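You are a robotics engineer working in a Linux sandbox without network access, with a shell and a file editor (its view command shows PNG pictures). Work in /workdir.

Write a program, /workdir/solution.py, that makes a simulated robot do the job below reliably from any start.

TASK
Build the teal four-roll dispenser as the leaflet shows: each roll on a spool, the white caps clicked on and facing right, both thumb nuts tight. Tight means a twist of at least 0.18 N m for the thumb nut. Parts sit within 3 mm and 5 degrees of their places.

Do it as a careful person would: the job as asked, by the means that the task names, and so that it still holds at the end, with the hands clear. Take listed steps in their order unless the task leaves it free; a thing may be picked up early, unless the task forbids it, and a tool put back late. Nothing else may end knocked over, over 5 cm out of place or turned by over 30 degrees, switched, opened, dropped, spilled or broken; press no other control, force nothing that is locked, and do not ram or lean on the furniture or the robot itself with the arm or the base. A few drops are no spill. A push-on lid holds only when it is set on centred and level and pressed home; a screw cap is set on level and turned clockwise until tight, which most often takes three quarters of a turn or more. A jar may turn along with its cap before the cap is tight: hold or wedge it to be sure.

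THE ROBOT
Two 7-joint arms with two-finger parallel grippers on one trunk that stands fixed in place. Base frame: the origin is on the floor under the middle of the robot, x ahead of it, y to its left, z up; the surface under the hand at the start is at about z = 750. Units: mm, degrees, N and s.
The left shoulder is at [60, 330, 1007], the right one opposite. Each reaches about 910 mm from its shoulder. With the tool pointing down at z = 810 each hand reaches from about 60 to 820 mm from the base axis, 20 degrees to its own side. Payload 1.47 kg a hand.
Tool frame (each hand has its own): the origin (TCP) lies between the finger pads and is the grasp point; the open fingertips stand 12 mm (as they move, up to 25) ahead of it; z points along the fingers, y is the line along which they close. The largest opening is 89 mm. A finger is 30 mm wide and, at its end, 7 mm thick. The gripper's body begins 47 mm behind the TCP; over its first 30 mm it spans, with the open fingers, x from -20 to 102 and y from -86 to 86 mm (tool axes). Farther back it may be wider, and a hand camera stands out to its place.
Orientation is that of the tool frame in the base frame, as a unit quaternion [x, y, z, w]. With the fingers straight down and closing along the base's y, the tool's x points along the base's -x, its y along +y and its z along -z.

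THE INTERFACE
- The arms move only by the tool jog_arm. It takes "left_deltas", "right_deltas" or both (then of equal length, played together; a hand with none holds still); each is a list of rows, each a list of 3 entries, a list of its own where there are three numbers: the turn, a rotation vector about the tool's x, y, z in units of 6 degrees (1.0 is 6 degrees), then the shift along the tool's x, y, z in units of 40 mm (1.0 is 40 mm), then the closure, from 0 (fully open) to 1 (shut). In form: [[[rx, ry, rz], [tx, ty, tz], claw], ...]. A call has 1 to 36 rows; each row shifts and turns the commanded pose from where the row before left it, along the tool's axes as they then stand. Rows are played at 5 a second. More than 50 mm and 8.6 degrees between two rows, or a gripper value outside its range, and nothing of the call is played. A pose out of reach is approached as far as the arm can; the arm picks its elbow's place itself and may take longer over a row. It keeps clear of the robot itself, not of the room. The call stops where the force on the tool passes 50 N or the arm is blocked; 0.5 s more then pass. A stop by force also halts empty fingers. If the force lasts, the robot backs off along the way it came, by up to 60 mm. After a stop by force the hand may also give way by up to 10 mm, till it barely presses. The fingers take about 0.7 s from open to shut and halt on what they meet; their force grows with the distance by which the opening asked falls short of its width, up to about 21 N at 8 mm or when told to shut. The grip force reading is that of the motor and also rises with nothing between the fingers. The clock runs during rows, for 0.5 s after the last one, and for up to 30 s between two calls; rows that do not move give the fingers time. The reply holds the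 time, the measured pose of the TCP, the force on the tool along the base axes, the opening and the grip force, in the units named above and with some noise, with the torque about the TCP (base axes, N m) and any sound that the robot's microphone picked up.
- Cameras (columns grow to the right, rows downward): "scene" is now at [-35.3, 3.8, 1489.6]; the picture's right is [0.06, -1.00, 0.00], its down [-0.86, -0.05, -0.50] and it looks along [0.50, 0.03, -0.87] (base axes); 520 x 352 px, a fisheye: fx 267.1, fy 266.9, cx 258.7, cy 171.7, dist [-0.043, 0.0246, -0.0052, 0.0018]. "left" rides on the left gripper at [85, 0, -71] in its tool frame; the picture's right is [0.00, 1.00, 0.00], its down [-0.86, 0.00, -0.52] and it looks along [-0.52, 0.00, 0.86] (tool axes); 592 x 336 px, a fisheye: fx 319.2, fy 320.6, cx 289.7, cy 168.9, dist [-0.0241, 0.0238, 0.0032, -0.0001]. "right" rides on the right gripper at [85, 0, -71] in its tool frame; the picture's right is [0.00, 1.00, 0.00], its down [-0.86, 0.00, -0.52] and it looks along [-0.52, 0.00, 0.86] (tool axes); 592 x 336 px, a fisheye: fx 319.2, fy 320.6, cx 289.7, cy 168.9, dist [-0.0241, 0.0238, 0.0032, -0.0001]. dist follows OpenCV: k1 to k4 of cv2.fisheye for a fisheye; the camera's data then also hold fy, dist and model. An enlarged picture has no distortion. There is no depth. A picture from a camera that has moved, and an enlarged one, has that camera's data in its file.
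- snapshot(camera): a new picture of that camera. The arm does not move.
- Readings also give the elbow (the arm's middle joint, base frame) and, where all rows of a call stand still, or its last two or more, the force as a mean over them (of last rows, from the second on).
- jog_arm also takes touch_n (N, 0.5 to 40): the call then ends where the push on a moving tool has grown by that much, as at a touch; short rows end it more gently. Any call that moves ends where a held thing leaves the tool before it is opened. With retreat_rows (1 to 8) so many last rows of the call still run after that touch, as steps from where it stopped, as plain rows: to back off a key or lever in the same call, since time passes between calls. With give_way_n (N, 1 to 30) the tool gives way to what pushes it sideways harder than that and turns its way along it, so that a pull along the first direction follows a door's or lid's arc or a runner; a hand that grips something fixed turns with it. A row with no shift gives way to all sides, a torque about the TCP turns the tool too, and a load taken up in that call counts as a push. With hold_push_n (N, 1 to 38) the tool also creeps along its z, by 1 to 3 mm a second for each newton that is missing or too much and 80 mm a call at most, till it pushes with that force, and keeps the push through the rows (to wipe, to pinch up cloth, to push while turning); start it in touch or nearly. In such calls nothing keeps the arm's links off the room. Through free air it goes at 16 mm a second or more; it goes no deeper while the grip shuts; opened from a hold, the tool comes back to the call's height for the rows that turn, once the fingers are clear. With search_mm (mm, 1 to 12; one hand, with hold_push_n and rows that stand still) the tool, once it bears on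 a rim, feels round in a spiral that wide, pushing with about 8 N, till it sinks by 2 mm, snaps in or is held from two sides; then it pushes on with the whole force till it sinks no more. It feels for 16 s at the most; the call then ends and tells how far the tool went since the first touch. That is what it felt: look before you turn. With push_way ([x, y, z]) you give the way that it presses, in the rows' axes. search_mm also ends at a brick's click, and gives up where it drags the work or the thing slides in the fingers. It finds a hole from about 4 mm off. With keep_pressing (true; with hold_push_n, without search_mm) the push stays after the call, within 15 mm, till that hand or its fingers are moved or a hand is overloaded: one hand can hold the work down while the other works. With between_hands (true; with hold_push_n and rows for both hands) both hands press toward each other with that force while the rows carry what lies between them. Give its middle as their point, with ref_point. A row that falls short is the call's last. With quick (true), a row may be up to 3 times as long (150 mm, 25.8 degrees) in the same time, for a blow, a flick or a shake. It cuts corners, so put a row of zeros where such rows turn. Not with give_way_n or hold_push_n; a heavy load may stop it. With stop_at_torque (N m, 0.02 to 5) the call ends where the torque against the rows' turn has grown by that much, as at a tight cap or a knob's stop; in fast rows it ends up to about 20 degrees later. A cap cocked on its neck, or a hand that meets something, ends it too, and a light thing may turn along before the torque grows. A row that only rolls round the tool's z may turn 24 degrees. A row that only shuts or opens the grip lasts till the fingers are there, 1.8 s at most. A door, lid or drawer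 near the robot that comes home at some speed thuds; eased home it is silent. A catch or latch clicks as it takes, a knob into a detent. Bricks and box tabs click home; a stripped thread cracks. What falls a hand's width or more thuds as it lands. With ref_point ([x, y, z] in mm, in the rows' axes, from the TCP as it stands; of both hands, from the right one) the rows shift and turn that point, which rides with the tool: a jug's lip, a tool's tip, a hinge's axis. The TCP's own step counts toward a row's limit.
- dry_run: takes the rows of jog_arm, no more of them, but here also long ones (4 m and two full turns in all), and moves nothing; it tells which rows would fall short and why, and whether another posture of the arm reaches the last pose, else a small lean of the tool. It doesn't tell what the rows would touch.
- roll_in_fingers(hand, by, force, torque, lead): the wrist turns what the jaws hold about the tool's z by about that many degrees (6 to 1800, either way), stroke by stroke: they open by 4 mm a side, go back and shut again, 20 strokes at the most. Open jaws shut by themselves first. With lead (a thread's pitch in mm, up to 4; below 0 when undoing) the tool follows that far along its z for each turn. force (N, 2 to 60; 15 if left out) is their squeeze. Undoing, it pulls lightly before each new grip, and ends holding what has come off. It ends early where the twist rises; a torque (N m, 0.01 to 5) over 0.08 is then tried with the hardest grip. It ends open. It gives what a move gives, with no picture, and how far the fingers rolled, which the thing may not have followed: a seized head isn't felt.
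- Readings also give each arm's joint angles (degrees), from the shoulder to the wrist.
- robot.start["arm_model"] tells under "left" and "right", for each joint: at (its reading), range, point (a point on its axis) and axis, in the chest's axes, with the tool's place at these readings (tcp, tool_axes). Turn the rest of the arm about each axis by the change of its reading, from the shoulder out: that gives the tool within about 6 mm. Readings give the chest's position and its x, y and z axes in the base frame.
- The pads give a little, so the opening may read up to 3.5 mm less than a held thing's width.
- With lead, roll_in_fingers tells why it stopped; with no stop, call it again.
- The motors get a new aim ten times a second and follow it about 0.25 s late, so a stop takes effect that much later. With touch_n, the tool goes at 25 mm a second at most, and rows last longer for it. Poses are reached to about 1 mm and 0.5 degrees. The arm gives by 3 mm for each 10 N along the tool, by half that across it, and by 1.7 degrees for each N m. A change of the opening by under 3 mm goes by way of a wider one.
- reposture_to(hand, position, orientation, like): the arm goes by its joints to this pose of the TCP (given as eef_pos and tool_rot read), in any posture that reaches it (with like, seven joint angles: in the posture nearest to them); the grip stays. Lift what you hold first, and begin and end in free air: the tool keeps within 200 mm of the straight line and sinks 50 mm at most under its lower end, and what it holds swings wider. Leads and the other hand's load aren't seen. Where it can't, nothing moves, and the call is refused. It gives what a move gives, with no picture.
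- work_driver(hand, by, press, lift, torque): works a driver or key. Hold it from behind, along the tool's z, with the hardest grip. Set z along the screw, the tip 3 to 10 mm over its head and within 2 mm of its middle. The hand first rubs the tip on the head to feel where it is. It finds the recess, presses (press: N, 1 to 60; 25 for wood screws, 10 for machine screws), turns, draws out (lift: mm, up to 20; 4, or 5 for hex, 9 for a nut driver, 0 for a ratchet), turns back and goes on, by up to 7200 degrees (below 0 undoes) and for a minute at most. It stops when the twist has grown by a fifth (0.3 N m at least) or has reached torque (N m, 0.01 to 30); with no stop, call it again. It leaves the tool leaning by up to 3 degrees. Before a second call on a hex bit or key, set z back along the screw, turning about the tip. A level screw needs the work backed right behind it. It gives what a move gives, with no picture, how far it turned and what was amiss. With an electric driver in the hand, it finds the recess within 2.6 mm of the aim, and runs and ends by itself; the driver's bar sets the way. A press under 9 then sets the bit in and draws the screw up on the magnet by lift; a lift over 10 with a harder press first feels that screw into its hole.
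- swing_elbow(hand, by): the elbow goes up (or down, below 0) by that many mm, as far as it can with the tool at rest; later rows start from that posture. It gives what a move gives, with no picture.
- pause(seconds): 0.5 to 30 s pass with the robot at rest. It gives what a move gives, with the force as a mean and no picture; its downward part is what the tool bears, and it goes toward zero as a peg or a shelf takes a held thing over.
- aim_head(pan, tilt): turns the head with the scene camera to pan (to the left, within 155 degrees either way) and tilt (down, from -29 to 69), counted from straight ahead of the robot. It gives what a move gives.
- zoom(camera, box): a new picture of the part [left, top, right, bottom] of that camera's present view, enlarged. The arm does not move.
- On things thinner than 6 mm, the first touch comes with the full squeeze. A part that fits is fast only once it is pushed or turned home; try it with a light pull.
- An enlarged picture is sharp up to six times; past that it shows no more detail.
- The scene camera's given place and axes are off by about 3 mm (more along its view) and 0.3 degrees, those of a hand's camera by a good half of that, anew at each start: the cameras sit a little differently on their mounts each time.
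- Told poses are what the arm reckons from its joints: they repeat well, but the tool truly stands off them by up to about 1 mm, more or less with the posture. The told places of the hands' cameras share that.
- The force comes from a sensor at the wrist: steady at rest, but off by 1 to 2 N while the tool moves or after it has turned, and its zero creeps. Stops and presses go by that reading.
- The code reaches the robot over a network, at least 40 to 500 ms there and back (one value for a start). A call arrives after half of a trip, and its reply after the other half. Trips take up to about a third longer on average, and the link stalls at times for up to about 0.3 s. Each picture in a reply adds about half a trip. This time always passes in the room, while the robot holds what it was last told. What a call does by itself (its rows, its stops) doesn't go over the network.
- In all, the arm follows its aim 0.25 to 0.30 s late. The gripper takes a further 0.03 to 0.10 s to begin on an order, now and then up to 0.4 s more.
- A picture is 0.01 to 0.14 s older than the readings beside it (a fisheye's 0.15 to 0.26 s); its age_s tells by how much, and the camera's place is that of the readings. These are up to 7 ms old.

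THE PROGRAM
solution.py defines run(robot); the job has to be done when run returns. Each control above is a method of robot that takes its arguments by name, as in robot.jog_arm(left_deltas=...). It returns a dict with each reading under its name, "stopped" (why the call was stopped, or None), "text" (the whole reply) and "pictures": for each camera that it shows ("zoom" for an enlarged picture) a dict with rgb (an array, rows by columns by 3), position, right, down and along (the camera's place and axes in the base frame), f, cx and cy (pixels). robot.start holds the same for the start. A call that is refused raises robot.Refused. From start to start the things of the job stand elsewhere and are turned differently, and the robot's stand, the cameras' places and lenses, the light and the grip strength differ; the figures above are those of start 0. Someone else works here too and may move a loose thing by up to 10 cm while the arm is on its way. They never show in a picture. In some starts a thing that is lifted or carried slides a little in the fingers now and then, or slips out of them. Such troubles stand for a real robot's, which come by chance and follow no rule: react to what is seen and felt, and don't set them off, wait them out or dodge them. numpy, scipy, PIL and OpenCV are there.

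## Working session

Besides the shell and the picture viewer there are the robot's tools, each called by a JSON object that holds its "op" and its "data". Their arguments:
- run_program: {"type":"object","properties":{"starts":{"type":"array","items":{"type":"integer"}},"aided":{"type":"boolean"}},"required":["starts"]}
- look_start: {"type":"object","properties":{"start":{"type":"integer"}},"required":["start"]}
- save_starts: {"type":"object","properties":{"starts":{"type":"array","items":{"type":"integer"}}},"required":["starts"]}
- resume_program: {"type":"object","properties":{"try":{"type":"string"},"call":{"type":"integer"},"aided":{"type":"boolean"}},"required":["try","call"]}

Start 0 reads:
time: 0.0
left_eef_pos: [436.6, 153.9, 1022.2]
left_tool_rot: [-0.001, 1.0, 0.0, 0.0]
left_force: [0.0, 0.0, 0.0]
left_torque: [0.0, 0.0, 0.0]
left_grip_width: 88.9
left_gripper_force: 0.1
left_joint angles: [36.1, -12.2, -10.0, 120.5, -2.2, 71.6, -152.9]
left_elbow: [56.1, 344.1, 1304.0]
right_eef_pos: [357.4, -159.7, 1098.7]
right_tool_rot: [0.0, 1.0, 0.0, 0.0]
right_force: [0.0, 0.0, 0.0]
right_torque: [0.0, 0.0, 0.0]
right_grip_width: 88.9
right_gripper_force: 0.1
right_joint angles: [30.7, -25.9, -0.7, 120.1, -0.4, 85.7, -149.9]
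right_elbow: [-8.9, -372.1, 1294.0]
chest position: [-0.0, 0.0, 1007.0]
chest axes: [[1.0, 0.0, 0.0], [0.0, 1.0, 0.0], [0.0, 0.0, 1.0]]
head pan, tilt: [3.2, 59.9]
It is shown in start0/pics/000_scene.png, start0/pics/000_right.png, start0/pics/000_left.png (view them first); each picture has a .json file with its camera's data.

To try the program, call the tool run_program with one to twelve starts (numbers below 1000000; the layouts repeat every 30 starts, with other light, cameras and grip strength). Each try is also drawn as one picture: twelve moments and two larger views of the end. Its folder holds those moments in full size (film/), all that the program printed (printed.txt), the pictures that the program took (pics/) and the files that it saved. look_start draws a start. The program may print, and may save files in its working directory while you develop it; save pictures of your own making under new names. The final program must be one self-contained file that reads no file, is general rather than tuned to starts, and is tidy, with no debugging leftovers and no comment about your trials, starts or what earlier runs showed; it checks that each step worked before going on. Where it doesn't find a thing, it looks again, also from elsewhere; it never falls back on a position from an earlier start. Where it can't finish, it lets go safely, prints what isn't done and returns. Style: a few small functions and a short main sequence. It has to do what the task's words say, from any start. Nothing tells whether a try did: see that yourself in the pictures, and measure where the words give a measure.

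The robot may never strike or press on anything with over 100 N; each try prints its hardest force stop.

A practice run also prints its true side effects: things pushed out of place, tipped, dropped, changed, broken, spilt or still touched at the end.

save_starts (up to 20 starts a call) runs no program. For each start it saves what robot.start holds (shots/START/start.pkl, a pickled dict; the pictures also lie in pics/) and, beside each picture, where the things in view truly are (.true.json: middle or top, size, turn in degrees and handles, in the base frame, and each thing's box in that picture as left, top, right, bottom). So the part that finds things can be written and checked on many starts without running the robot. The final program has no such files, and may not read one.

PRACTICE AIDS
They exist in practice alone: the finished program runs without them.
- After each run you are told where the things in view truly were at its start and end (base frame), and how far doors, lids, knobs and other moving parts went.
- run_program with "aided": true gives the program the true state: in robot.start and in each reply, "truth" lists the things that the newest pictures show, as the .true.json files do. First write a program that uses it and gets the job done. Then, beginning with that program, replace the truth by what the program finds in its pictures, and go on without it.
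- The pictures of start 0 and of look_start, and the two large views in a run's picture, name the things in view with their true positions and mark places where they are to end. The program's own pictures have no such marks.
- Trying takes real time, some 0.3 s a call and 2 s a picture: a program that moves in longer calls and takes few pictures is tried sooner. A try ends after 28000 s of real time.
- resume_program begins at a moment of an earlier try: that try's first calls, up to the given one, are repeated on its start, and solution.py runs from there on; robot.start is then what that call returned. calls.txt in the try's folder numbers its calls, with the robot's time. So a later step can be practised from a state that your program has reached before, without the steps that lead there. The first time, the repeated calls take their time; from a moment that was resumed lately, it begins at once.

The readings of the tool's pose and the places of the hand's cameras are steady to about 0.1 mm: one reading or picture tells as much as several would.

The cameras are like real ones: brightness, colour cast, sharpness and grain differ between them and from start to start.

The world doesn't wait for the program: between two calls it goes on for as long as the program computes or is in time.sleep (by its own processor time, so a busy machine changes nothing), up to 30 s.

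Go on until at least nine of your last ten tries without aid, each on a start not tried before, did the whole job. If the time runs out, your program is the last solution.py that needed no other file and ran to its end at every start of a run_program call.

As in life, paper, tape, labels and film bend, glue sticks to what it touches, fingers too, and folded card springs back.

```bash
cd /workdir; ls -laR . | head -60; cat start0/pics/*.json; nproc; free -g; python3 -c "import cv2, scipy, numpy; print(cv2.__version__, scipy.__version__, numpy.__version__)"
```

```text
.:
total 16
drwxr-xr-x  4 agent agent 4096 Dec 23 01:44 .
drwxr-xr-x 22 root  root  4096 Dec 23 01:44 ..
drwxr-xr-x  2 agent agent 4096 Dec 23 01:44 pics
drwxr-xr-x  3 agent agent 4096 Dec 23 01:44 start0

./pics:
total 8
drwxr-xr-x 2 agent agent 4096 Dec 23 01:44 .
drwxr-xr-x 4 agent agent 4096 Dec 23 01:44 ..

./start0:
total 12
drwxr-xr-x 3 agent agent 4096 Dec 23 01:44 .
drwxr-xr-x 4 agent agent 4096 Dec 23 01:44 ..
drwxr-xr-x 2 agent agent 4096 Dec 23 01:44 pics

./start0/pics:
total 824
drwxr-xr-x 2 agent agent   4096 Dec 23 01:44 .
drwxr-xr-x 3 agent agent   4096 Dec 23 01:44 ..
-rw-r--r-- 1 agent agent    267 Jan  1  1970 000_left.json
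-rw-r--r-- 1 agent agent 294917 Jan  1  1970 000_left.png
-rw-r--r-- 1 agent agent    267 Jan  1  1970 000_right.json
-rw-r--r-- 1 agent agent 274579 Jan  1  1970 000_right.png
-rw-r--r-- 1 agent agent    268 Jan  1  1970 000_scene.json
-rw-r--r-- 1 agent agent 241879 Jan  1  1970 000_scene.png
{"position": [352.0, 153.2, 1092.4], "right": [-0.002, 1.0, -0.0005], "down": [0.8566, 0.002, 0.516], "along": [0.516, 0.0006, -0.8566], "f": 319.2, "cx": 289.7, "cy": 168.9, "fy": 320.6, "dist": [-0.0241, 0.0238, 0.0032, -0.0001], "model": "fisheye", "age_s": 0.209}{"position": [272.5, -160.3, 1168.6], "right": [-0.001, 1.0, -0.0018], "down": [0.856, 0.0018, 0.517], "along": [0.517, -0.001, -0.856], "f": 319.2, "cx": 289.7, "cy": 168.9, "fy": 320.6, "dist": [-0.0241, 0.0238, 0.0032, -0.0001], "model": "fisheye", "age_s": 0.197}{"position": [-35.3, 3.8, 1489.6], "right": [0.0567, -0.9984, 0.0], "down": [-0.864, -0.049, -0.5011], "along": [0.5003, 0.0284, -0.8654], "f": 267.1, "cx": 258.7, "cy": 171.7, "fy": 266.9, "dist": [-0.043, 0.0246, -0.0052, 0.0018], "model": "fisheye", "age_s": 0.166}2
               total        used        free      shared  buff/cache   available
Mem:               3           0           3           0           0           3
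Swap:              0           0           0
4.12.0 1.16.1 2.3.5
```

View /workdir/start0/pics/000_scene.png

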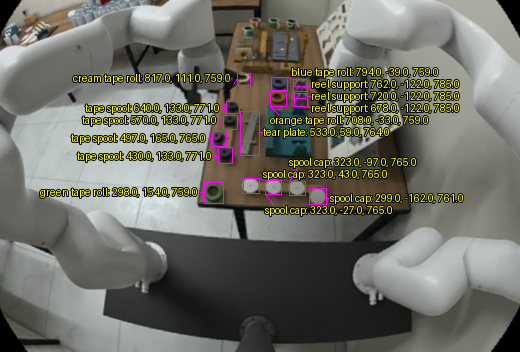

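View /workdir/start0/pics/000_right.png

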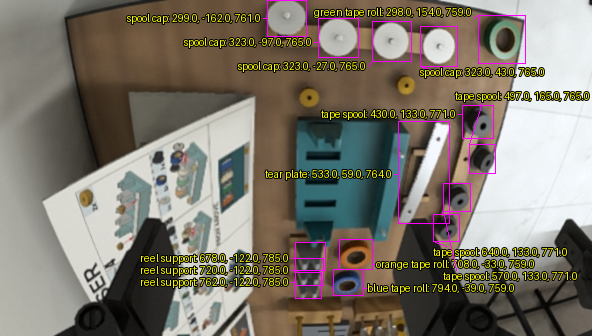

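View /workdir/start0/pics/000_left.png

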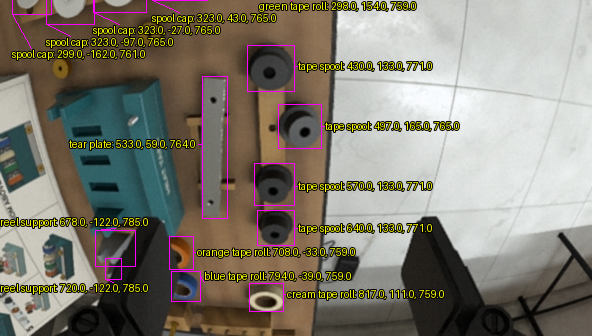

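{"op": "save_starts", "data": {"starts": [0,1,2,3,4,5,6,7,8,9,10,11,12,13,14,15,16,17,18,19]}}

```text
shots/0: start.pkl, pics/000_scene.true.json, pics/000_right.true.json, pics/000_left.true.json
shots/1: start.pkl, pics/000_scene.true.json, pics/000_right.true.json, pics/000_left.true.json
shots/2: start.pkl, pics/000_scene.true.json, pics/000_right.true.json, pics/000_left.true.json
shots/3: start.pkl, pics/000_scene.true.json, pics/000_right.true.json, pics/000_left.true.json
shots/4: start.pkl, pics/000_scene.true.json, pics/000_right.true.json, pics/000_left.true.json
shots/5: start.pkl, pics/000_scene.true.json, pics/000_right.true.json, pics/000_left.true.json
shots/6: start.pkl, pics/000_scene.true.json, pics/000_right.true.json, pics/000_left.true.json
shots/7: start.pkl, pics/000_scene.true.json, pics/000_right.true.json, pics/000_left.true.json
shots/8: start.pkl, pics/000_scene.true.json, pics/000_right.true.json, pics/000_left.true.json
shots/9: start.pkl, pics/000_scene.true.json, pics/000_right.true.json, pics/000_left.true.json
shots/10: start.pkl, pics/000_scene.true.json, pics/000_right.true.json, pics/000_left.true.json
shots/11: start.pkl, pics/000_scene.true.json, pics/000_right.true.json, pics/000_left.true.json
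shots/12: start.pkl, pics/000_scene.true.json, pics/000_right.true.json, pics/000_left.true.json
shots/13: start.pkl, pics/000_scene.true.json, pics/000_right.true.json, pics/000_left.true.json
shots/14: start.pkl, pics/000_scene.true.json, pics/000_right.true.json, pics/000_left.true.json
shots/15: start.pkl, pics/000_scene.true.json, pics/000_right.true.json, pics/000_left.true.json
shots/16: start.pkl, pics/000_scene.true.json, pics/000_right.true.json, pics/000_left.true.json
shots/17: start.pkl, pics/000_scene.true.json, pics/000_right.true.json, pics/000_left.true.json
shots/18: start.pkl, pics/000_scene.true.json, pics/000_right.true.json, pics/000_left.true.json
shots/19: start.pkl, pics/000_scene.true.json, pics/000_right.true.json, pics/000_left.true.json
```

{"op": "look_start", "data": {"start": 1}}

```text
time: 0.0
left_eef_pos: [370.4, 128.1, 1078.0]
left_tool_rot: [0.0, 1.0, 0.0, 0.0]
left_force: [0.0, 0.0, 0.0]
left_torque: [0.0, 0.0, 0.0]
left_grip_width: 88.7
left_gripper_force: 0.1
left_joint angles: [49.3, -21.7, -13.1, 119.6, -4.9, 81.7, -142.2]
left_elbow: [29.1, 383.9, 1298.0]
right_eef_pos: [372.7, -118.9, 1094.0]
right_tool_rot: [-0.001, 1.0, 0.0, -0.001]
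right_force: [0.0, 0.0, 0.0]
right_torque: [0.0, 0.0, 0.0]
right_grip_width: 88.7
right_gripper_force: 0.1
right_joint angles: [48.9, -19.8, -12.1, 115.4, -4.1, 84.1, -142.1]
right_elbow: [35.0, -376.1, 1300.0]
chest position: [-0.0, -0.0, 1007.1]
chest axes: [[1.0, 0.0, 0.0], [0.0, 1.0, 0.0], [0.0, 0.0, 1.0]]
head pan, tilt: [4.8, 59.3]
pictures: runs/002_start1/pics/000_scene.png, runs/002_start1/pics/000_right.png, runs/002_start1/pics/000_left.png
```

```bash
cd /workdir; ls -R shots/0; cat shots/0/pics/000_scene.true.json; echo; cat shots/0/pics/000_right.true.json; python3 -c "
import pickle
d=pickle.load(open('shots/0/start.pkl','rb'))
for k,v in d.items():
    if k=='pictures':
        for c,p in v.items(): print(c,{a:(b if a!='rgb' else b.shape) for a,b in p.items()})
    else: print(k,v)
"
```

```text
shots/0:
pics
start.pkl

shots/0/pics:
000_left.json
000_left.png
000_left.true.json
000_right.json
000_right.png
000_right.true.json
000_scene.json
000_scene.png
000_scene.true.json
{"time_s": 0.0, "things": [{"name": "reel support", "centre": [762.0, -122.0, 785.0], "size": [14.0, 50.0, 62.0], "yaw": 180.0, "tilt": 0, "foot_top_z": [754.0, 816.0], "box": [293, 79, 307, 91]}, {"name": "reel support", "centre": [720.0, -122.0, 785.0], "size": [14.0, 50.0, 62.0], "yaw": 180.0, "tilt": 0, "foot_top_z": [754.0, 816.0], "box": [293, 86, 307, 98]}, {"name": "reel support", "centre": [678.0, -122.0, 785.0], "size": [14.0, 50.0, 62.0], "yaw": 180.0, "tilt": 0, "foot_top_z": [754.0, 816.0], "box": [294, 93, 307, 106]}, {"name": "tape spool", "centre": [640.0, 133.0, 771.0], "size": [48.0, 48.0, 29.0], "yaw": 180.0, "tilt": 0, "foot_top_z": [756.0, 785.0], "box": [226, 101, 239, 113]}, {"name": "orange tape roll", "centre": [708.0, -33.0, 759.0], "size": [58.0, 58.0, 19.0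], "yaw": 180.0, "tilt": 0, "foot_top_z": [750.0, 769.0], "box": [270, 91, 286, 106]}, {"name": "tape spool", "centre": [570.0, 133.0, 771.0], "size": [48.0, 48.0, 29.0], "yaw": -180.0, "tilt": 0, "foot_top_z": [756.0, 785.0], "box": [223, 115, 237, 129]}, {"name": "green tape roll", "centre": [298.0, 154.0, 759.0], "size": [58.0, 58.0, 19.0], "yaw": -84.0, "tilt": 0, "foot_top_z": [750.0, 769.0], "box": [204, 182, 223, 203]}, {"name": "tape spool", "centre": [497.0, 165.0, 765.0], "size": [48.0, 48.0, 29.0], "yaw": 69.0, "tilt": 18, "foot_top_z": [742.0, 789.0], "box": [212, 131, 226, 146]}, {"name": "cream tape roll", "centre": [817.0, 111.0, 759.0], "size": [58.0, 58.0, 19.0], "yaw": -124.0, "tilt": 0, "foot_top_z": [750.0, 769.0], "box": [237, 73, 250, 85]}, {"name": "tape spool", "centre": [430.0, 133.0, 771.0], "size": [48.0, 48.0, 29.0], "yaw": -180.0, "tilt": 0, "foot_top_z": [756.0, 785.0], "box": [218, 147, 232, 163]}, {"name": "blue tape roll", "centre": [794.0, -39.0, 759.0], "size": [58.0, 58.0, 19.0], "yaw": -103.0, "tilt": 0, "foot_top_z": [750.0, 769.0], "box": [271, 77, 287, 90]}, {"name": "tear plate", "centre": [533.0, 59.0, 764.0], "size": [190.0, 24.0, 4.0], "yaw": 172.0, "tilt": 0, "foot_top_z": [762.0, 766.0], "box": [240, 111, 259, 155]}, {"name": "spool cap", "centre": [323.0, 43.0, 765.0], "size": [48.0, 48.0, 19.0], "yaw": -180.0, "tilt": 0, "foot_top_z": [756.0, 775.0], "box": [243, 178, 259, 193]}, {"name": "spool cap", "centre": [323.0, -27.0, 765.0], "size": [48.0, 48.0, 19.0], "yaw": 180.0, "tilt": 0, "foot_top_z": [756.0, 775.0], "box": [265, 180, 281, 194]}, {"name": "spool cap", "centre": [323.0, -97.0, 765.0], "size": [48.0, 48.0, 19.0], "yaw": 180.0, "tilt": 0, "foot_top_z": [756.0, 775.0], "box": [289, 181, 305, 195]}, {"name": "spool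 cap", "centre": [299.0, -162.0, 761.0], "size": [48.0, 48.0, 19.0], "yaw": -174.0, "tilt": 26, "foot_top_z": [741.0, 781.0], "box": [309, 188, 326, 204]}]}
{"time_s": 0.0, "things": [{"name": "reel support", "centre": [762.0, -122.0, 785.0], "size": [14.0, 50.0, 62.0], "yaw": 180.0, "tilt": 0, "foot_top_z": [754.0, 816.0], "box": [295, 272, 321, 298]}, {"name": "reel support", "centre": [720.0, -122.0, 785.0], "size": [14.0, 50.0, 62.0], "yaw": 180.0, "tilt": 0, "foot_top_z": [754.0, 816.0], "box": [295, 258, 323, 285]}, {"name": "reel support", "centre": [678.0, -122.0, 785.0], "size": [14.0, 50.0, 62.0], "yaw": 180.0, "tilt": 0, "foot_top_z": [754.0, 816.0], "box": [295, 242, 325, 270]}, {"name": "tape spool", "centre": [640.0, 133.0, 771.0], "size": [48.0, 48.0, 29.0], "yaw": 180.0, "tilt": 0, "foot_top_z": [756.0, 785.0], "box": [433, 214, 459, 241]}, {"name": "orange tape roll", "centre": [708.0, -33.0, 759.0], "size": [58.0, 58.0, 19.0], "yaw": 180.0, "tilt": 0, "foot_top_z": [750.0, 769.0], "box": [339, 239, 372, 269]}, {"name": "tape spool", "centre": [570.0, 133.0, 771.0], "size": [48.0, 48.0, 29.0], "yaw": -180.0, "tilt": 0, "foot_top_z": [756.0, 785.0], "box": [443, 183, 470, 211]}, {"name": "green tape roll", "centre": [298.0, 154.0, 759.0], "size": [58.0, 58.0, 19.0], "yaw": -84.0, "tilt": 0, "foot_top_z": [750.0, 769.0], "box": [478, 15, 525, 63]}, {"name": "tape spool", "centre": [497.0, 165.0, 765.0], "size": [48.0, 48.0, 29.0], "yaw": 69.0, "tilt": 18, "foot_top_z": [742.0, 789.0], "box": [469, 144, 495, 173]}, {"name": "cream tape roll", "centre": [817.0, 111.0, 759.0], "size": [58.0, 58.0, 19.0], "yaw": -124.0, "tilt": 0, "foot_top_z": [750.0, 769.0]}, {"name": "tape spool", "centre": [430.0, 133.0, 771.0], "size": [48.0, 48.0, 29.0], "yaw": -180.0, "tilt":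 0, "foot_top_z": [756.0, 785.0], "box": [462, 105, 493, 138]}, {"name": "blue tape roll", "centre": [794.0, -39.0, 759.0], "size": [58.0, 58.0, 19.0], "yaw": -103.0, "tilt": 0, "foot_top_z": [750.0, 769.0], "box": [333, 269, 363, 295]}, {"name": "tear plate", "centre": [533.0, 59.0, 764.0], "size": [190.0, 24.0, 4.0], "yaw": 172.0, "tilt": 0, "foot_top_z": [762.0, 766.0], "box": [398, 121, 449, 223]}, {"name": "spool cap", "centre": [323.0, 43.0, 765.0], "size": [48.0, 48.0, 19.0], "yaw": -180.0, "tilt": 0, "foot_top_z": [756.0, 775.0], "box": [420, 26, 457, 66]}, {"name": "spool cap", "centre": [323.0, -27.0, 765.0], "size": [48.0, 48.0, 19.0], "yaw": 180.0, "tilt": 0, "foot_top_z": [756.0, 775.0], "box": [372, 21, 411, 61]}, {"name": "spool cap", "centre": [323.0, -97.0, 765.0], "size": [48.0, 48.0, 19.0], "yaw": 180.0, "tilt": 0, "foot_top_z": [756.0, 775.0], "box": [318, 18, 358, 57]}, {"name": "spool cap", "centre": [299.0, -162.0, 761.0], "size": [48.0, 48.0, 19.0], "yaw": -174.0, "tilt": 26, "foot_top_z": [741.0, 781.0], "box": [267, 0, 306, 36]}]}stopped None
text time: 0.0
left_eef_pos: [436.6, 153.9, 1022.2]
left_tool_rot: [-0.001, 1.0, 0.0, 0.0]
left_force: [0.0, 0.0, 0.0]
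left_torque: [0.0, 0.0, 0.0]
left_grip_width: 88.9
left_gripper_force: 0.1
left_joint angles: [36.1, -12.2, -10.0, 120.5, -2.2, 71.6, -152.9]
left_elbow: [56.1, 344.1, 1304.0]
right_eef_pos: [357.4, -159.7, 1098.7]
right_tool_rot: [0.0, 1.0, 0.0, 0.0]
right_force: [0.0, 0.0, 0.0]
right_torque: [0.0, 0.0, 0.0]
right_grip_width: 88.9
right_gripper_force: 0.1
right_joint angles: [30.7, -25.9, -0.7, 120.1, -0.4, 85.7, -149.9]
right_elbow: [-8.9, -372.1, 1294.0]
chest position: [-0.0, 0.0, 1007.0]
chest axes: [[1.0, 0.0, 0.0], [0.0, 1.0, 0.0], [0.0, 0.0, 1.0]]
head pan, tilt: [3.2, 59.9]
time 0.0
left_eef_pos [436.6, 153.9, 1022.2]
left_tool_rot [-0.001, 1.0, 0.0, 0.0]
left_force [0.0, 0.0, 0.0]
left_torque [0.0, 0.0, 0.0]
left_grip_width 88.9
left_gripper_force 0.1
left_joint angles [36.1, -12.2, -10.0, 120.5, -2.2, 71.6, -152.9]
left_elbow [56.1, 344.1, 1304.0]
right_eef_pos [357.4, -159.7, 1098.7]
right_tool_rot [0.0, 1.0, 0.0, 0.0]
right_force [0.0, 0.0, 0.0]
right_torque [0.0, 0.0, 0.0]
right_grip_width 88.9
right_gripper_force 0.1
right_joint angles [30.7, -25.9, -0.7, 120.1, -0.4, 85.7, -149.9]
right_elbow [-8.9, -372.1, 1294.0]
chest position [-0.0, 0.0, 1007.0]
chest axes [[1.0, 0.0, 0.0], [0.0, 1.0, 0.0], [0.0, 0.0, 1.0]]
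head pan, tilt [3.2, 59.9]
scene {'position': array([ -35.3,    3.8, 1489.6]), 'right': array([ 0.0567, -0.9984,  0.    ]), 'down': array([-0.864 , -0.049 , -0.5011]), 'along': array([ 0.5003,  0.0284, -0.8654]), 'f': 267.1, 'cx': 258.7, 'cy': 171.7, 'fy': 266.9, 'dist': array([-0.043 ,  0.0246, -0.0052,  0.0018]), 'model': 'fisheye', 'age_s': 0.166, 'rgb': (352, 520, 3)}
right {'position': array([ 272.5, -160.3, 1168.6]), 'right': array([-0.001 ,  1.    , -0.0018]), 'down': array([0.856 , 0.0018, 0.517 ]), 'along': array([ 0.517, -0.001, -0.856]), 'f': 319.2, 'cx': 289.7, 'cy': 168.9, 'fy': 320.6, 'dist': array([-0.0241,  0.0238,  0.0032, -0.0001]), 'model': 'fisheye', 'age_s': 0.197, 'rgb': (336, 592, 3)}
left {'position': array([ 352. ,  153.2, 1092.4]), 'right': array([-2.e-03,  1.e+00, -5.e-04]), 'down': array([0.8566, 0.002 , 0.516 ]), 'along': array([ 5.160e-01,  6.000e-04, -8.566e-01]), 'f': 319.2, 'cx': 289.7, 'cy': 168.9, 'fy': 320.6, 'dist': array([-0.0241,  0.0238,  0.0032, -0.0001]), 'model': 'fisheye', 'age_s': 0.209, 'rgb': (336, 592, 3)}
arm_model {'left': {'at': [36.07, -12.16, -10.03, 120.47, -2.24, 71.56, -152.94], 'range': [[-175.0, 175.0], [-116.0, 118.0], [-175.0, 175.0], [-3.0, 181.0], [-175.0, 175.0], [-95.0, 178.0], [-175.0, 175.0]], 'point': [[60.0, 330.0, 0.0], [60.0, 330.0, 0.0], [10.1, 366.3, 286.4], [56.3, 344.0, 297.3], [369.1, 188.2, 262.3], [369.1, 188.2, 262.3], [436.8, 153.8, 165.2]], 'axis': [[0.0, 0.0, -1.0], [0.5887, 0.8083, 0.0], [0.1703, -0.124, -0.9776], [0.4422, 0.8962, -0.0367], [-0.8454, 0.4301, 0.3168], [0.4535, 0.8912, 0.0003], [0.0004, -0.0006, 1.0]], 'slides': [False, False, False, False, False, False, False], 'tcp': [436.7, 153.9, 15.4], 'tool_axes': [[-1.0, -0.0015, 0.0004], [-0.0015, 1.0, 0.0006], [-0.0004, 0.0006, -1.0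]]}, 'right': {'at': [30.74, -25.88, -0.72, 120.14, -0.36, 85.72, -149.88], 'range': [[-175.0, 175.0], [-116.0, 118.0], [-175.0, 175.0], [-3.0, 181.0], [-175.0, 175.0], [-95.0, 178.0], [-175.0, 175.0]], 'point': [[60.0, -330.0, 0.0], [60.0, -330.0, 0.0], [-49.9, -395.4, 263.6], [-9.0, -371.8, 286.5], [291.6, -197.9, 338.4], [291.6, -197.9, 338.4], [357.4, -159.8, 241.4]], 'axis': [[0.0, 0.0, 1.0], [-0.5112, 0.8595, 0.0], [-0.3751, -0.2231, 0.8997], [-0.5015, 0.8652, 0.0055], [0.8626, 0.5005, -0.0743], [-0.5019, 0.8649, -0.0008], [0.0007, -0.0005, -1.0]], 'slides': [False, False, False, False, False, False, False], 'tcp': [357.5, -159.8, 91.6], 'tool_axes': [[-1.0, 0.0, -0.0007], [0.0, 1.0, -0.0005], [0.0007, -0.0005, -1.0]]}}
```

View /workdir/runs/002_start1/pics/000_scene.png

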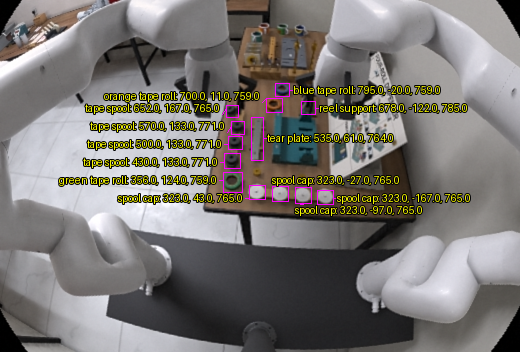

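{"op": "save_starts", "data": {"starts": [20,21,22,23,24,25,26,27,28,29]}}

```text
shots/20: start.pkl, pics/000_scene.true.json, pics/000_right.true.json, pics/000_left.true.json
shots/21: start.pkl, pics/000_scene.true.json, pics/000_right.true.json, pics/000_left.true.json
shots/22: start.pkl, pics/000_scene.true.json, pics/000_right.true.json, pics/000_left.true.json
shots/23: start.pkl, pics/000_scene.true.json, pics/000_right.true.json, pics/000_left.true.json
shots/24: start.pkl, pics/000_scene.true.json, pics/000_right.true.json, pics/000_left.true.json
shots/25: start.pkl, pics/000_scene.true.json, pics/000_right.true.json, pics/000_left.true.json
shots/26: start.pkl, pics/000_scene.true.json, pics/000_right.true.json, pics/000_left.true.json
shots/27: start.pkl, pics/000_scene.true.json, pics/000_right.true.json, pics/000_left.true.json
shots/28: start.pkl, pics/000_scene.true.json, pics/000_right.true.json, pics/000_left.true.json
shots/29: start.pkl, pics/000_scene.true.json, pics/000_right.true.json, pics/000_left.true.json
```

```bash
cd /workdir; mkdir -p dev; cat > dev/truths.py <<'E'
import json,glob
def truth(s):
    T={}
    for f in glob.glob(f'/workdir/shots/{s}/pics/*.true.json'):
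        for t in json.load(open(f))['things']:
            c=t.get('centre') or t.get('top')
            T[(t['name'],tuple(c))]=t
    return [T[k] for k in sorted(T)]
if __name__=='__main__':
  for s in range(30):
    print(s,'|',' '.join(f"{t['name'].replace('reel support','S').replace('spool cap','C').replace('tape spool','P').replace(' tape roll','').replace('tear plate','T')}({t['centre'][0]:.0f},{t['centre'][1]:.0f},{t['centre'][2]:.0f}"+(f" y{t['yaw']:.0f}" if 'plate' in t['name'] or 'supp' in t['name'] else '')+(f" t{t['tilt']}" if t['tilt'] else '')+")" for t in truth(s)))
E
python3 dev/truths.py
cat > solution.py <<'E'
import numpy as np
def run(robot):
    r=robot.jog_arm(left_deltas=[[[0,0,0],[0,1,-0.3],0]]*5,right_deltas=[[[0,0,0],[0.7,-1,-0.2],0]]*6)
    print(r['text']); print(r.keys(), r['pictures'].keys())
    r=robot.aim_head(pan=-10,tilt=48)
    print(r['text'], r['pictures'].keys())
    r=robot.snapshot(camera='scene')
    print(r['text'])
    for b in ([180,80,400,260],[270,100,370,180],[270,150,370,230],[190,150,290,230],[190,100,290,180]):
        r=robot.zoom(camera='scene',box=b)
        print(r['text'],{k:(v if k!='rgb' else v.shape) for k,v in r['pictures']['zoom'].items()})
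E
```

```text
0 | blue(794,-39,759) cream(817,111,759) green(298,154,759) orange(708,-33,759) S(678,-122,785 y180) S(720,-122,785 y180) S(762,-122,785 y180) C(299,-162,761 t26) C(323,-97,765) C(323,-27,765) C(323,43,765) P(430,133,771) P(497,165,765 t18) P(570,133,771) P(640,133,771) T(533,59,764 y172)
1 | blue(795,-20,759) cream(750,125,759) green(356,124,759) orange(700,11,759) S(678,-122,785 y180) S(720,-122,785 y180) S(762,-122,785 y180) C(323,-167,765) C(323,-97,765) C(323,-27,765) C(323,43,765) P(430,133,771) P(500,133,771) P(570,133,771) P(652,167,765 t17) T(535,61,764 y180)
2 | blue(791,-12,759) cream(724,94,759) green(332,145,759) orange(685,12,759) S(678,-122,785 y180) S(720,-122,785 y180) S(762,-122,785 y180) C(323,-167,765) C(323,-97,765) C(323,-27,765) C(323,43,765) P(430,133,771) P(500,133,771) P(570,133,771) P(640,133,771) T(477,73,763 y-175 t7)
3 | blue(776,46,759) cream(759,163,759) green(333,127,759) orange(682,53,759) S(678,-122,785 y180) S(720,-122,785 y180) S(762,-122,785 y180) C(323,-167,765) C(323,-97,765) C(323,-27,765) C(323,43,765) P(430,133,771) P(500,133,771) P(570,133,771) P(640,133,771) T(535,61,764 y180)
4 | blue(810,-68,759) cream(796,33,759) green(301,93,759) orange(710,10,759) S(678,-172,785 y180) S(720,-172,785 y180) S(762,-172,785 y180) C(294,-245,760 t25) C(323,-147,765) C(323,-77,765) C(323,-7,765) P(430,83,771) P(500,83,771) P(570,83,771) P(640,83,771) T(540,18,764 y179)
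5 | blue(755,23,759) cream(790,143,759) green(322,142,759) orange(675,59,759) S(678,-122,785 y180) S(720,-122,785 y180) S(762,-122,785 y180) C(297,-200,760 t25) C(323,-97,765) C(323,-27,765) C(323,43,765) P(430,133,771) P(500,133,771) P(570,133,771) P(640,133,771) T(519,76,764 y179)
6 | blue(790,7,759) cream(721,122,759) green(293,119,759) orange(697,-4,759) S(678,-122,785 y180) S(720,-122,785 y180) S(762,-122,785 y180) C(323,-167,765) C(323,-97,765) C(323,-27,765) C(323,43,765) P(430,133,771) P(500,133,771) P(570,133,771) P(640,133,771) T(497,72,764 y-177)
7 | blue(754,60,759) cream(767,148,759) green(322,118,759) orange(702,-25,759) S(678,-122,785 y180) S(720,-122,785 y180) S(762,-122,785 y180) C(323,-167,765) C(323,-97,765) C(323,-27,765) C(323,43,765) P(430,133,771) P(500,133,771) P(570,133,771) P(640,133,771) T(535,61,764 y180)
8 | blue(769,-14,759) cream(776,114,759) green(350,150,759) orange(682,24,759) S(678,-122,785 y180) S(720,-122,785 y180) S(762,-122,785 y180) C(323,-167,765) C(323,-97,765) C(323,-27,765) C(323,43,765) P(393,60,765) P(500,133,771) P(570,133,771) P(640,106,767 t20) T(535,61,764 y180)
9 | blue(782,-82,759) cream(793,9,759) green(299,88,759) orange(677,-82,759) S(678,-222,785 y180) S(720,-222,785 y180) S(762,-222,785 y180) C(300,-266,761 t27) C(323,-197,765) C(323,-127,765) C(323,-57,765) P(392,40,765 t17) P(484,77,765 t16) P(570,33,771) P(640,33,771) T(535,-39,764 y180)
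10 | blue(782,17,759) cream(744,139,759) green(321,125,759) orange(687,29,759) S(678,-122,785 y180) S(720,-122,785 y180) S(762,-122,785 y180) C(323,-97,765) C(323,-27,765) C(323,43,765) C(326,-198,761 t25) P(430,133,771) P(500,133,771) P(570,133,771) P(640,133,771) T(534,72,764 y-176)
11 | blue(796,-27,759) cream(813,73,759) green(338,83,759) orange(699,-84,759) S(678,-172,785 y180) S(720,-172,785 y180) S(762,-172,785 y180) C(312,-246,761 t27) C(323,-147,765) C(323,-77,765) C(323,-7,765) P(430,83,771) P(500,83,771) P(570,83,771) P(641,126,765 t16) T(501,21,764 y-177)
12 | blue(793,2,759) cream(789,137,759) green(327,156,759) orange(691,54,759) S(678,-122,785 y180) S(720,-122,785 y180) S(762,-122,785 y180) C(315,-208,760 t25) C(323,-97,765) C(323,-27,765) C(323,43,765) P(412,156,767 t24) P(500,133,771) P(570,133,771) P(646,165,766 t18) T(538,76,764 y-177)
13 | blue(796,-41,759) cream(752,143,759) green(331,126,759) orange(725,46,759) S(678,-122,785 y180) S(720,-122,785 y180) S(762,-122,785 y180) C(285,-195,759) C(323,-97,765) C(323,-27,765) C(323,43,765) P(430,133,771) P(500,133,771) P(570,133,771) P(640,133,771) T(540,80,764 y-180)
14 | blue(806,-87,759) cream(790,31,759) green(336,24,759) orange(697,-79,759) S(678,-222,785 y180) S(720,-222,785 y180) S(762,-222,785 y180) C(315,-296,761 t27) C(323,-197,765) C(323,-127,765) C(323,-57,765) P(426,64,766 t18) P(503,9,767 t23) P(570,33,771) P(640,33,771) T(535,-39,764 y180)
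15 | blue(727,-26,759) cream(794,95,759) green(332,126,759) orange(673,65,759) S(678,-122,785 y180) S(720,-122,785 y180) S(762,-122,785 y180) C(318,-208,760 t14) C(323,-97,765) C(323,-27,765) C(323,43,765) P(430,133,771) P(500,133,771) P(570,133,771) P(649,175,765) T(531,67,764 y177)
16 | blue(798,-75,759) cream(722,30,759) green(309,81,759) orange(715,-77,759) S(678,-172,785 y180) S(720,-172,785 y180) S(762,-172,785 y180) C(323,-217,765) C(323,-147,765) C(323,-77,765) C(323,-7,765) P(415,107,767 t23) P(500,83,771) P(570,83,771) P(640,83,771) T(518,21,764 y-179)
17 | blue(771,-11,759) cream(791,171,759) green(347,124,759) orange(693,6,759) S(678,-122,785 y180) S(720,-122,785 y180) S(762,-122,785 y180) C(323,-97,765) C(323,-27,765) C(323,43,765) C(336,-202,760 t25) P(430,133,771) P(500,133,771) P(570,177,765) P(668,107,766 t20) T(535,61,764 y180)
18 | blue(789,-71,759) cream(801,81,759) green(324,111,759) orange(699,-82,759) S(678,-172,785 y180) S(720,-172,785 y180) S(762,-172,785 y180) C(323,-253,760 t17) C(323,-147,765) C(323,-77,765) C(323,-7,765) P(430,83,771) P(500,83,771) P(570,83,771) P(640,83,771) T(535,11,764 y180)
19 | blue(769,-5,759) cream(775,93,759) green(354,144,759) orange(679,25,759) S(678,-122,785 y180) S(720,-122,785 y180) S(762,-122,785 y180) C(317,-200,760 t25) C(323,-97,765) C(323,-27,765) C(323,43,765) P(430,133,771) P(500,133,771) P(570,133,771) P(640,133,771) T(535,61,764 y180)
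20 | blue(771,-22,759) cream(795,107,759) green(334,115,759) orange(679,47,759) S(678,-122,785 y180) S(720,-122,785 y180) S(762,-122,785 y180) C(323,-167,765) C(323,-97,765) C(323,-27,765) C(323,43,765) P(428,174,765) P(500,133,771) P(570,133,771) P(640,133,771) T(537,68,764 y179)
21 | blue(780,22,759) cream(768,146,759) green(332,131,759) orange(687,51,759) S(678,-122,785 y180) S(720,-122,785 y180) S(762,-122,785 y180) C(323,-167,765) C(323,-97,765) C(323,-27,765) C(323,43,765) P(430,133,771) P(500,133,771) P(570,133,771) P(640,133,771) T(535,69,764 y176)
22 | blue(796,75,759) cream(695,72,759) green(303,136,759) orange(691,-28,759) S(678,-122,785 y180) S(720,-122,785 y180) S(762,-122,785 y180) C(295,-179,760 t25) C(323,-97,765) C(323,-27,765) C(323,43,765) P(387,100,765) P(500,133,771) P(570,133,771) P(646,157,767 t22) T(535,61,764 y180)
23 | blue(796,-15,759) cream(772,105,759) green(316,138,759) orange(685,-15,759) S(678,-122,785 y180) S(720,-122,785 y180) S(762,-122,785 y180) C(323,-167,765) C(323,-97,765) C(323,-27,765) C(323,43,765) P(430,133,771) P(500,133,771) P(570,133,771) P(640,133,771) T(516,75,764 y-178)
24 | blue(766,-10,759) cream(786,83,759) green(340,143,759) orange(685,40,759) S(678,-122,785 y180) S(720,-122,785 y180) S(762,-122,785 y180) C(323,-167,765) C(323,-97,765) C(323,-27,765) C(323,43,765) P(430,133,771) P(500,133,771) P(559,176,765 t16) P(640,133,771) T(531,58,764 y178)
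25 | blue(778,-33,759) cream(770,70,759) green(323,145,759) orange(665,53,759) S(678,-122,785 y180) S(720,-122,785 y180) S(762,-122,785 y180) C(300,-123,761 t27) C(323,-27,765) C(323,43,765) C(331,-238,759) P(412,161,766 t19) P(500,133,771) P(570,133,771) P(640,133,771) T(494,66,764 y-175)
26 | blue(795,-115,759) cream(742,51,759) green(330,44,759) orange(700,-47,759) S(678,-222,785 y180) S(720,-222,785 y180) S(762,-222,785 y180) C(323,-267,765) C(323,-197,765) C(323,-127,765) C(323,-57,765) P(430,33,771) P(500,33,771) P(570,33,771) P(652,79,765) T(536,-36,764 y-175)
27 | blue(804,-35,759) cream(750,114,759) green(335,134,759) orange(693,-29,759) S(678,-122,785 y180) S(720,-122,785 y180) S(762,-122,785 y180) C(323,-167,765) C(323,-97,765) C(323,-27,765) C(323,43,765) P(430,133,771) P(500,133,771) P(570,133,771) P(640,133,771) T(533,61,764 y-175)
28 | blue(788,-4,759) cream(783,114,759) green(300,149,759) orange(702,-24,759) S(678,-122,785 y180) S(720,-122,785 y180) S(762,-122,785 y180) C(290,-189,760 t15) C(323,-97,765) C(323,-27,765) C(323,43,765) P(430,133,771) P(497,157,767 t22) P(570,133,771) P(640,133,771) T(460,53,762 y-179 t6)
29 | blue(794,4,759) cream(746,146,759) green(274,127,759) orange(705,55,759) S(678,-122,785 y180) S(720,-122,785 y180) S(762,-122,785 y180) C(323,-167,765) C(323,-97,765) C(323,-27,765) C(371,69,759) P(438,161,766 t19) P(500,133,771) P(570,133,771) P(640,133,771) T(516,78,764 y179)
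```

{"op": "run_program", "data": {"starts": [0], "aided": true}}

```text
start 0: the program crashed; ended at 0 s after 1 calls; force stops 0; side effects: none; picture: runs/004_start0/film.png
truly, at the start (base frame, mm): reel support middle [762.0, -122.0, 785.0], turned 180.0 degrees; reel support middle [720.0, -122.0, 785.0], turned 180.0 degrees; reel support middle [678.0, -122.0, 785.0], turned 180.0 degrees; tape spool middle [640.0, 133.0, 771.0], turned 180.0 degrees; orange tape roll middle [708.0, -33.0, 759.0], turned 180.0 degrees; tape spool middle [570.0, 133.0, 771.0], turned -180.0 degrees; green tape roll middle [298.0, 154.0, 759.0], turned -84.0 degrees; tape spool middle [497.0, 165.0, 765.0], turned 69.0 degrees; cream tape roll middle [817.0, 111.0, 759.0], turned -124.0 degrees; tape spool middle [430.0, 133.0, 771.0], turned -180.0 degrees; blue tape roll middle [794.0, -39.0, 759.0], turned -103.0 degrees; tear plate middle [533.0, 59.0, 764.0], turned 172.0 degrees; spool cap middle [323.0, 43.0, 765.0], turned -180.0 degrees; spool cap middle [323.0, -27.0, 765.0], turned 180.0 degrees; spool cap middle [323.0, -97.0, 765.0], turned 180.0 degrees; spool cap middle [299.0, -162.0, 761.0], turned -174.0 degrees
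truly, at the end (base frame, mm): reel support middle [762.0, -122.0, 785.0], turned 180.0 degrees; reel support middle [720.0, -122.0, 785.0], turned 180.0 degrees; reel support middle [678.0, -122.0, 785.0], turned 180.0 degrees; tape spool middle [640.0, 133.0, 771.0], turned 180.0 degrees; orange tape roll middle [708.0, -33.0, 759.0], turned 180.0 degrees; tape spool middle [570.0, 133.0, 771.0], turned -180.0 degrees; green tape roll middle [298.0, 154.0, 759.0], turned -84.0 degrees; tape spool middle [497.0, 165.0, 765.0], turned 69.0 degrees; cream tape roll middle [817.0, 111.0, 759.0], turned -124.0 degrees; tape spool middle [430.0, 133.0, 771.0], turned -180.0 degrees; blue tape roll middle [794.0, -39.0, 759.0], turned -103.0 degrees; tear plate middle [533.0, 59.0, 764.0], turned 172.0 degrees; spool cap middle [323.0, 43.0, 765.0], turned -180.0 degrees; spool cap middle [323.0, -27.0, 765.0], turned 180.0 degrees; spool cap middle [323.0, -97.0, 765.0], turned 180.0 degrees; spool cap middle [299.0, -162.0, 761.0], turned -174.0 degrees
Traceback (most recent call last):
  File "solution.py", line 3, in run
    r=robot.jog_arm(left_deltas=[[[0,0,0],[0,1,-0.3],0]]*5,right_deltas=[[[0,0,0],[0.7,-1,-0.2],0]]*6)
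Refused: give rows for one hand, or as many for the one as for the other
```

```bash
cd /workdir; sed -i 's/0\]\]\*5,right/0]]*6,right/' solution.py
```

```text
(no output)
```

{"op": "run_program", "data": {"starts": [0], "aided": true}}

```text
start 0: the program ran to its end; ended at 4 s after 8 calls; force stops 0; side effects: none; picture: runs/005_start0/film.png
truly, at the start (base frame, mm): reel support middle [762.0, -122.0, 785.0], turned 180.0 degrees; reel support middle [720.0, -122.0, 785.0], turned 180.0 degrees; reel support middle [678.0, -122.0, 785.0], turned 180.0 degrees; tape spool middle [640.0, 133.0, 771.0], turned 180.0 degrees; orange tape roll middle [708.0, -33.0, 759.0], turned 180.0 degrees; tape spool middle [570.0, 133.0, 771.0], turned -180.0 degrees; green tape roll middle [298.0, 154.0, 759.0], turned -84.0 degrees; tape spool middle [497.0, 165.0, 765.0], turned 69.0 degrees; cream tape roll middle [817.0, 111.0, 759.0], turned -124.0 degrees; tape spool middle [430.0, 133.0, 771.0], turned -180.0 degrees; blue tape roll middle [794.0, -39.0, 759.0], turned -103.0 degrees; tear plate middle [533.0, 59.0, 764.0], turned 172.0 degrees; spool cap middle [323.0, 43.0, 765.0], turned -180.0 degrees; spool cap middle [323.0, -27.0, 765.0], turned 180.0 degrees; spool cap middle [323.0, -97.0, 765.0], turned 180.0 degrees; spool cap middle [299.0, -162.0, 761.0], turned -174.0 degrees
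truly, at the end (base frame, mm): reel support middle [762.0, -122.0, 785.0], turned 180.0 degrees; reel support middle [720.0, -122.0, 785.0], turned 180.0 degrees; reel support middle [678.0, -122.0, 785.0], turned 180.0 degrees; tape spool middle [640.0, 133.0, 771.0], turned 180.0 degrees; orange tape roll middle [708.0, -33.0, 759.0], turned 180.0 degrees; tape spool middle [570.0, 133.0, 771.0], turned -180.0 degrees; green tape roll middle [298.0, 154.0, 759.0], turned -84.0 degrees; tape spool middle [497.0, 165.0, 765.0], turned 69.0 degrees; cream tape roll middle [817.0, 111.0, 759.0], turned -124.0 degrees; tape spool middle [430.0, 133.0, 771.0], turned -180.0 degrees; blue tape roll middle [794.0, -39.0, 759.0], turned -103.0 degrees; tear plate middle [533.0, 59.0, 764.0], turned 172.0 degrees; spool cap middle [323.0, 43.0, 765.0], turned -180.0 degrees; spool cap middle [323.0, -27.0, 765.0], turned 180.0 degrees; spool cap middle [323.0, -97.0, 765.0], turned 180.0 degrees; spool cap middle [299.0, -162.0, 761.0], turned -174.0 degrees
ition', 'chest axes', 'head pan, tilt', 'hardest press of base, trunk or arm so far', 'stops so far', 'stopped in row 3 (right hand)', 'truth', 'pictures']) dict_keys([])
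time: 2.8
left_eef_pos: [436.8, 171.4, 1027.3]
left_tool_rot: [0.001, 1.0, 0.001, -0.001]
left_force: [-0.2, -0.1, 0.0]
left_torque: [0.01, -0.02, 0.0]
left_grip_width: 88.9
left_gripper_force: 0.1
left_joint angles: [34.9, -13.6, -10.9, 121.0, -2.7, 72.5, -155.0]
left_elbow: [50.0, 349.2, 1304.0]
right_eef_pos: [345.1, -177.9, 1099.3]
right_tool_rot: [-0.001, 1.0, -0.003, -0.001]
right_force: [0.0, -0.2, -0.2]
right_torque: [0.04, 0.01, -0.01]
right_grip_width: 88.9
right_gripper_force: 0.1
right_joint angles: [29.9, -29.4, -1.2, 122.6, -0.8, 87.1, -151.2]
right_elbow: [-24.9, -380.1, 1288.0]
chest position: [-0.0, 0.0, 1007.0]
chest axes: [[1.0, 0.0, 0.0], [0.0, 1.0, 0.0], [0.0, 0.0, 1.0]]
head pan, tilt: [-10.1, 47.9]
hardest press of base, trunk or arm so far: 80 N
stops so far: 1 dict_keys([])
taken
2.06 times; it has an f, cx and cy of its own {'position': array([ -24.3,  -13.8, 1504.9]), 'right': array([-0.1753, -0.9845,  0.    ]), 'down': array([-0.7309,  0.1301, -0.6699]), 'along': array([ 0.6596, -0.1174, -0.7424]), 'f': 551.3, 'cx': 175.8, 'cy': 264.3, 'age_s': 0.184, 'rgb': (520, 520, 3)}
4.66 times; it has an f, cx and cy of its own {'position': array([ -24.3,  -13.8, 1504.9]), 'right': array([-0.1753, -0.9845,  0.    ]), 'down': array([-0.7309,  0.1301, -0.6699]), 'along': array([ 0.6596, -0.1174, -0.7424]), 'f': 1245.5, 'cx': -52.7, 'cy': 423.6, 'age_s': 0.182, 'rgb': (520, 520, 3)}
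4.72 times; it has an f, cx and cy of its own {'position': array([ -24.3,  -13.8, 1504.9]), 'right': array([-0.1753, -0.9845,  0.    ]), 'down': array([-0.7309,  0.1301, -0.6699]), 'along': array([ 0.6596, -0.1174, -0.7424]), 'f': 1260.5, 'cx': -53.4, 'cy': 164.7, 'age_s': 0.18, 'rgb': (520, 520, 3)}
5.01 times; it has an f, cx and cy of its own {'position': array([ -24.3,  -13.8, 1504.9]), 'right': array([-0.1753, -0.9845,  0.    ]), 'down': array([-0.7309,  0.1301, -0.6699]), 'along': array([ 0.6596, -0.1174, -0.7424]), 'f': 1337.8, 'cx': 359.1, 'cy': 162.8, 'age_s': 0.188, 'rgb': (520, 520, 3)}
4.96 times; it has an f, cx and cy of its own {'position': array([ -24.3,  -13.8, 1504.9]), 'right': array([-0.1753, -0.9845,  0.    ]), 'down': array([-0.7309,  0.1301, -0.6699]), 'along': array([ 0.6596, -0.1174, -0.7424]), 'f': 1324.3, 'cx': 359.4, 'cy': 426.5, 'age_s': 0.185, 'rgb': (520, 520, 3)}
```

```bash
cd /workdir; head -40 runs/005_start0/printed.txt; ls -R runs/005_start0; cat runs/005_start0/calls.txt
```

```text
time: 1.5
left_eef_pos: [436.8, 171.6, 1028.2]
left_tool_rot: [0.003, 1.0, 0.001, 0.002]
left_force: [0.3, -2.3, 0.2]
left_torque: [0.23, 0.05, 0.01]
left_grip_width: 88.9
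left_gripper_force: 0.1
left_joint angles: [34.9, -14.0, -10.8, 121.2, -2.9, 72.4, -155.0]
left_elbow: [48.9, 350.1, 1304.1]
right_eef_pos: [344.3, -179.3, 1099.8]
right_tool_rot: [-0.001, 1.0, -0.005, -0.002]
right_force: [0.6, -0.5, 0.8]
right_torque: [0.1, 0.04, -0.01]
right_grip_width: 88.9
right_gripper_force: 0.0
right_joint angles: [29.9, -29.3, -1.1, 122.3, -1.0, 87.6, -151.1]
right_elbow: [-23.9, -379.9, 1287.9]
left joints allow a turn about the tool's z of: [20.0, -340.0]
right joints allow a turn about the tool's z of: [360.0, -30.0]
the right forearm leant on something, up to 82 N
chest position: [0.2, -0.4, 1007.0]
chest axes: [[1.0, -0.0001, -0.0003], [0.0001, 1.0, 0.0004], [0.0003, -0.0004, 1.0]]
head pan, tilt: [3.2, 59.9]
hardest press of base, trunk or arm so far: 80 N
stops so far: 1
stopped in row 3 (right hand): the arm was blocked (forearm on something outside); the commanded pose is now the measured one
dict_keys(['stopped', 'text', 'time', 'left_eef_pos', 'left_tool_rot', 'left_force', 'left_torque', 'left_grip_width', 'left_gripper_force', 'left_joint angles', 'left_elbow', 'right_eef_pos', 'right_tool_rot', 'right_force', 'right_torque', 'right_grip_width', 'right_gripper_force', 'right_joint angles', 'right_elbow', "left joints allow a turn about the tool's z of", "right joints allow a turn about the tool's z of", 'the right forearm leant on something, up to 82 N', 'chest position', 'chest axes', 'head pan, tilt', 'hardest press of base, trunk or arm so far', 'stops so far', 'stopped in row 3 (right hand)', 'truth', 'pictures']) dict_keys([])
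time: 2.8
left_eef_pos: [436.8, 171.4, 1027.3]
left_tool_rot: [0.001, 1.0, 0.001, -0.001]
left_force: [-0.2, -0.1, 0.0]
left_torque: [0.01, -0.02, 0.0]
left_grip_width: 88.9
left_gripper_force: 0.1
left_joint angles: [34.9, -13.6, -10.9, 121.0, -2.7, 72.5, -155.0]
left_elbow: [50.0, 349.2, 1304.0]
right_eef_pos: [345.1, -177.9, 1099.3]
right_tool_rot: [-0.001, 1.0, -0.003, -0.001]
right_force: [0.0, -0.2, -0.2]
right_torque: [0.04, 0.01, -0.01]
runs/005_start0:
calls.txt
film
film.png
pics
printed.txt
solution.py

runs/005_start0/film:
00_0s.png
01_0s.png
02_0s.png
03_3s.png
04_3s.png
05_3s.png
06_3s.png
07_3s.png
08_3s.png
09_4s.png
10_4s.png
11_4s.png

runs/005_start0/pics:
000_left.json
000_left.png
000_right.json
000_right.png
000_scene.json
000_scene.png
003_scene.json
003_scene.png
004_zoom.json
004_zoom.png
005_zoom.json
005_zoom.png
006_zoom.json
006_zoom.png
007_zoom.json
007_zoom.png
008_zoom.json
008_zoom.png
1 1.5 s jog_arm
2 2.8 s aim_head
3 2.9 s snapshot
4 3.2 s zoom
5 3.4 s zoom
6 3.6 s zoom
7 3.9 s zoom
8 4.1 s zoom
```

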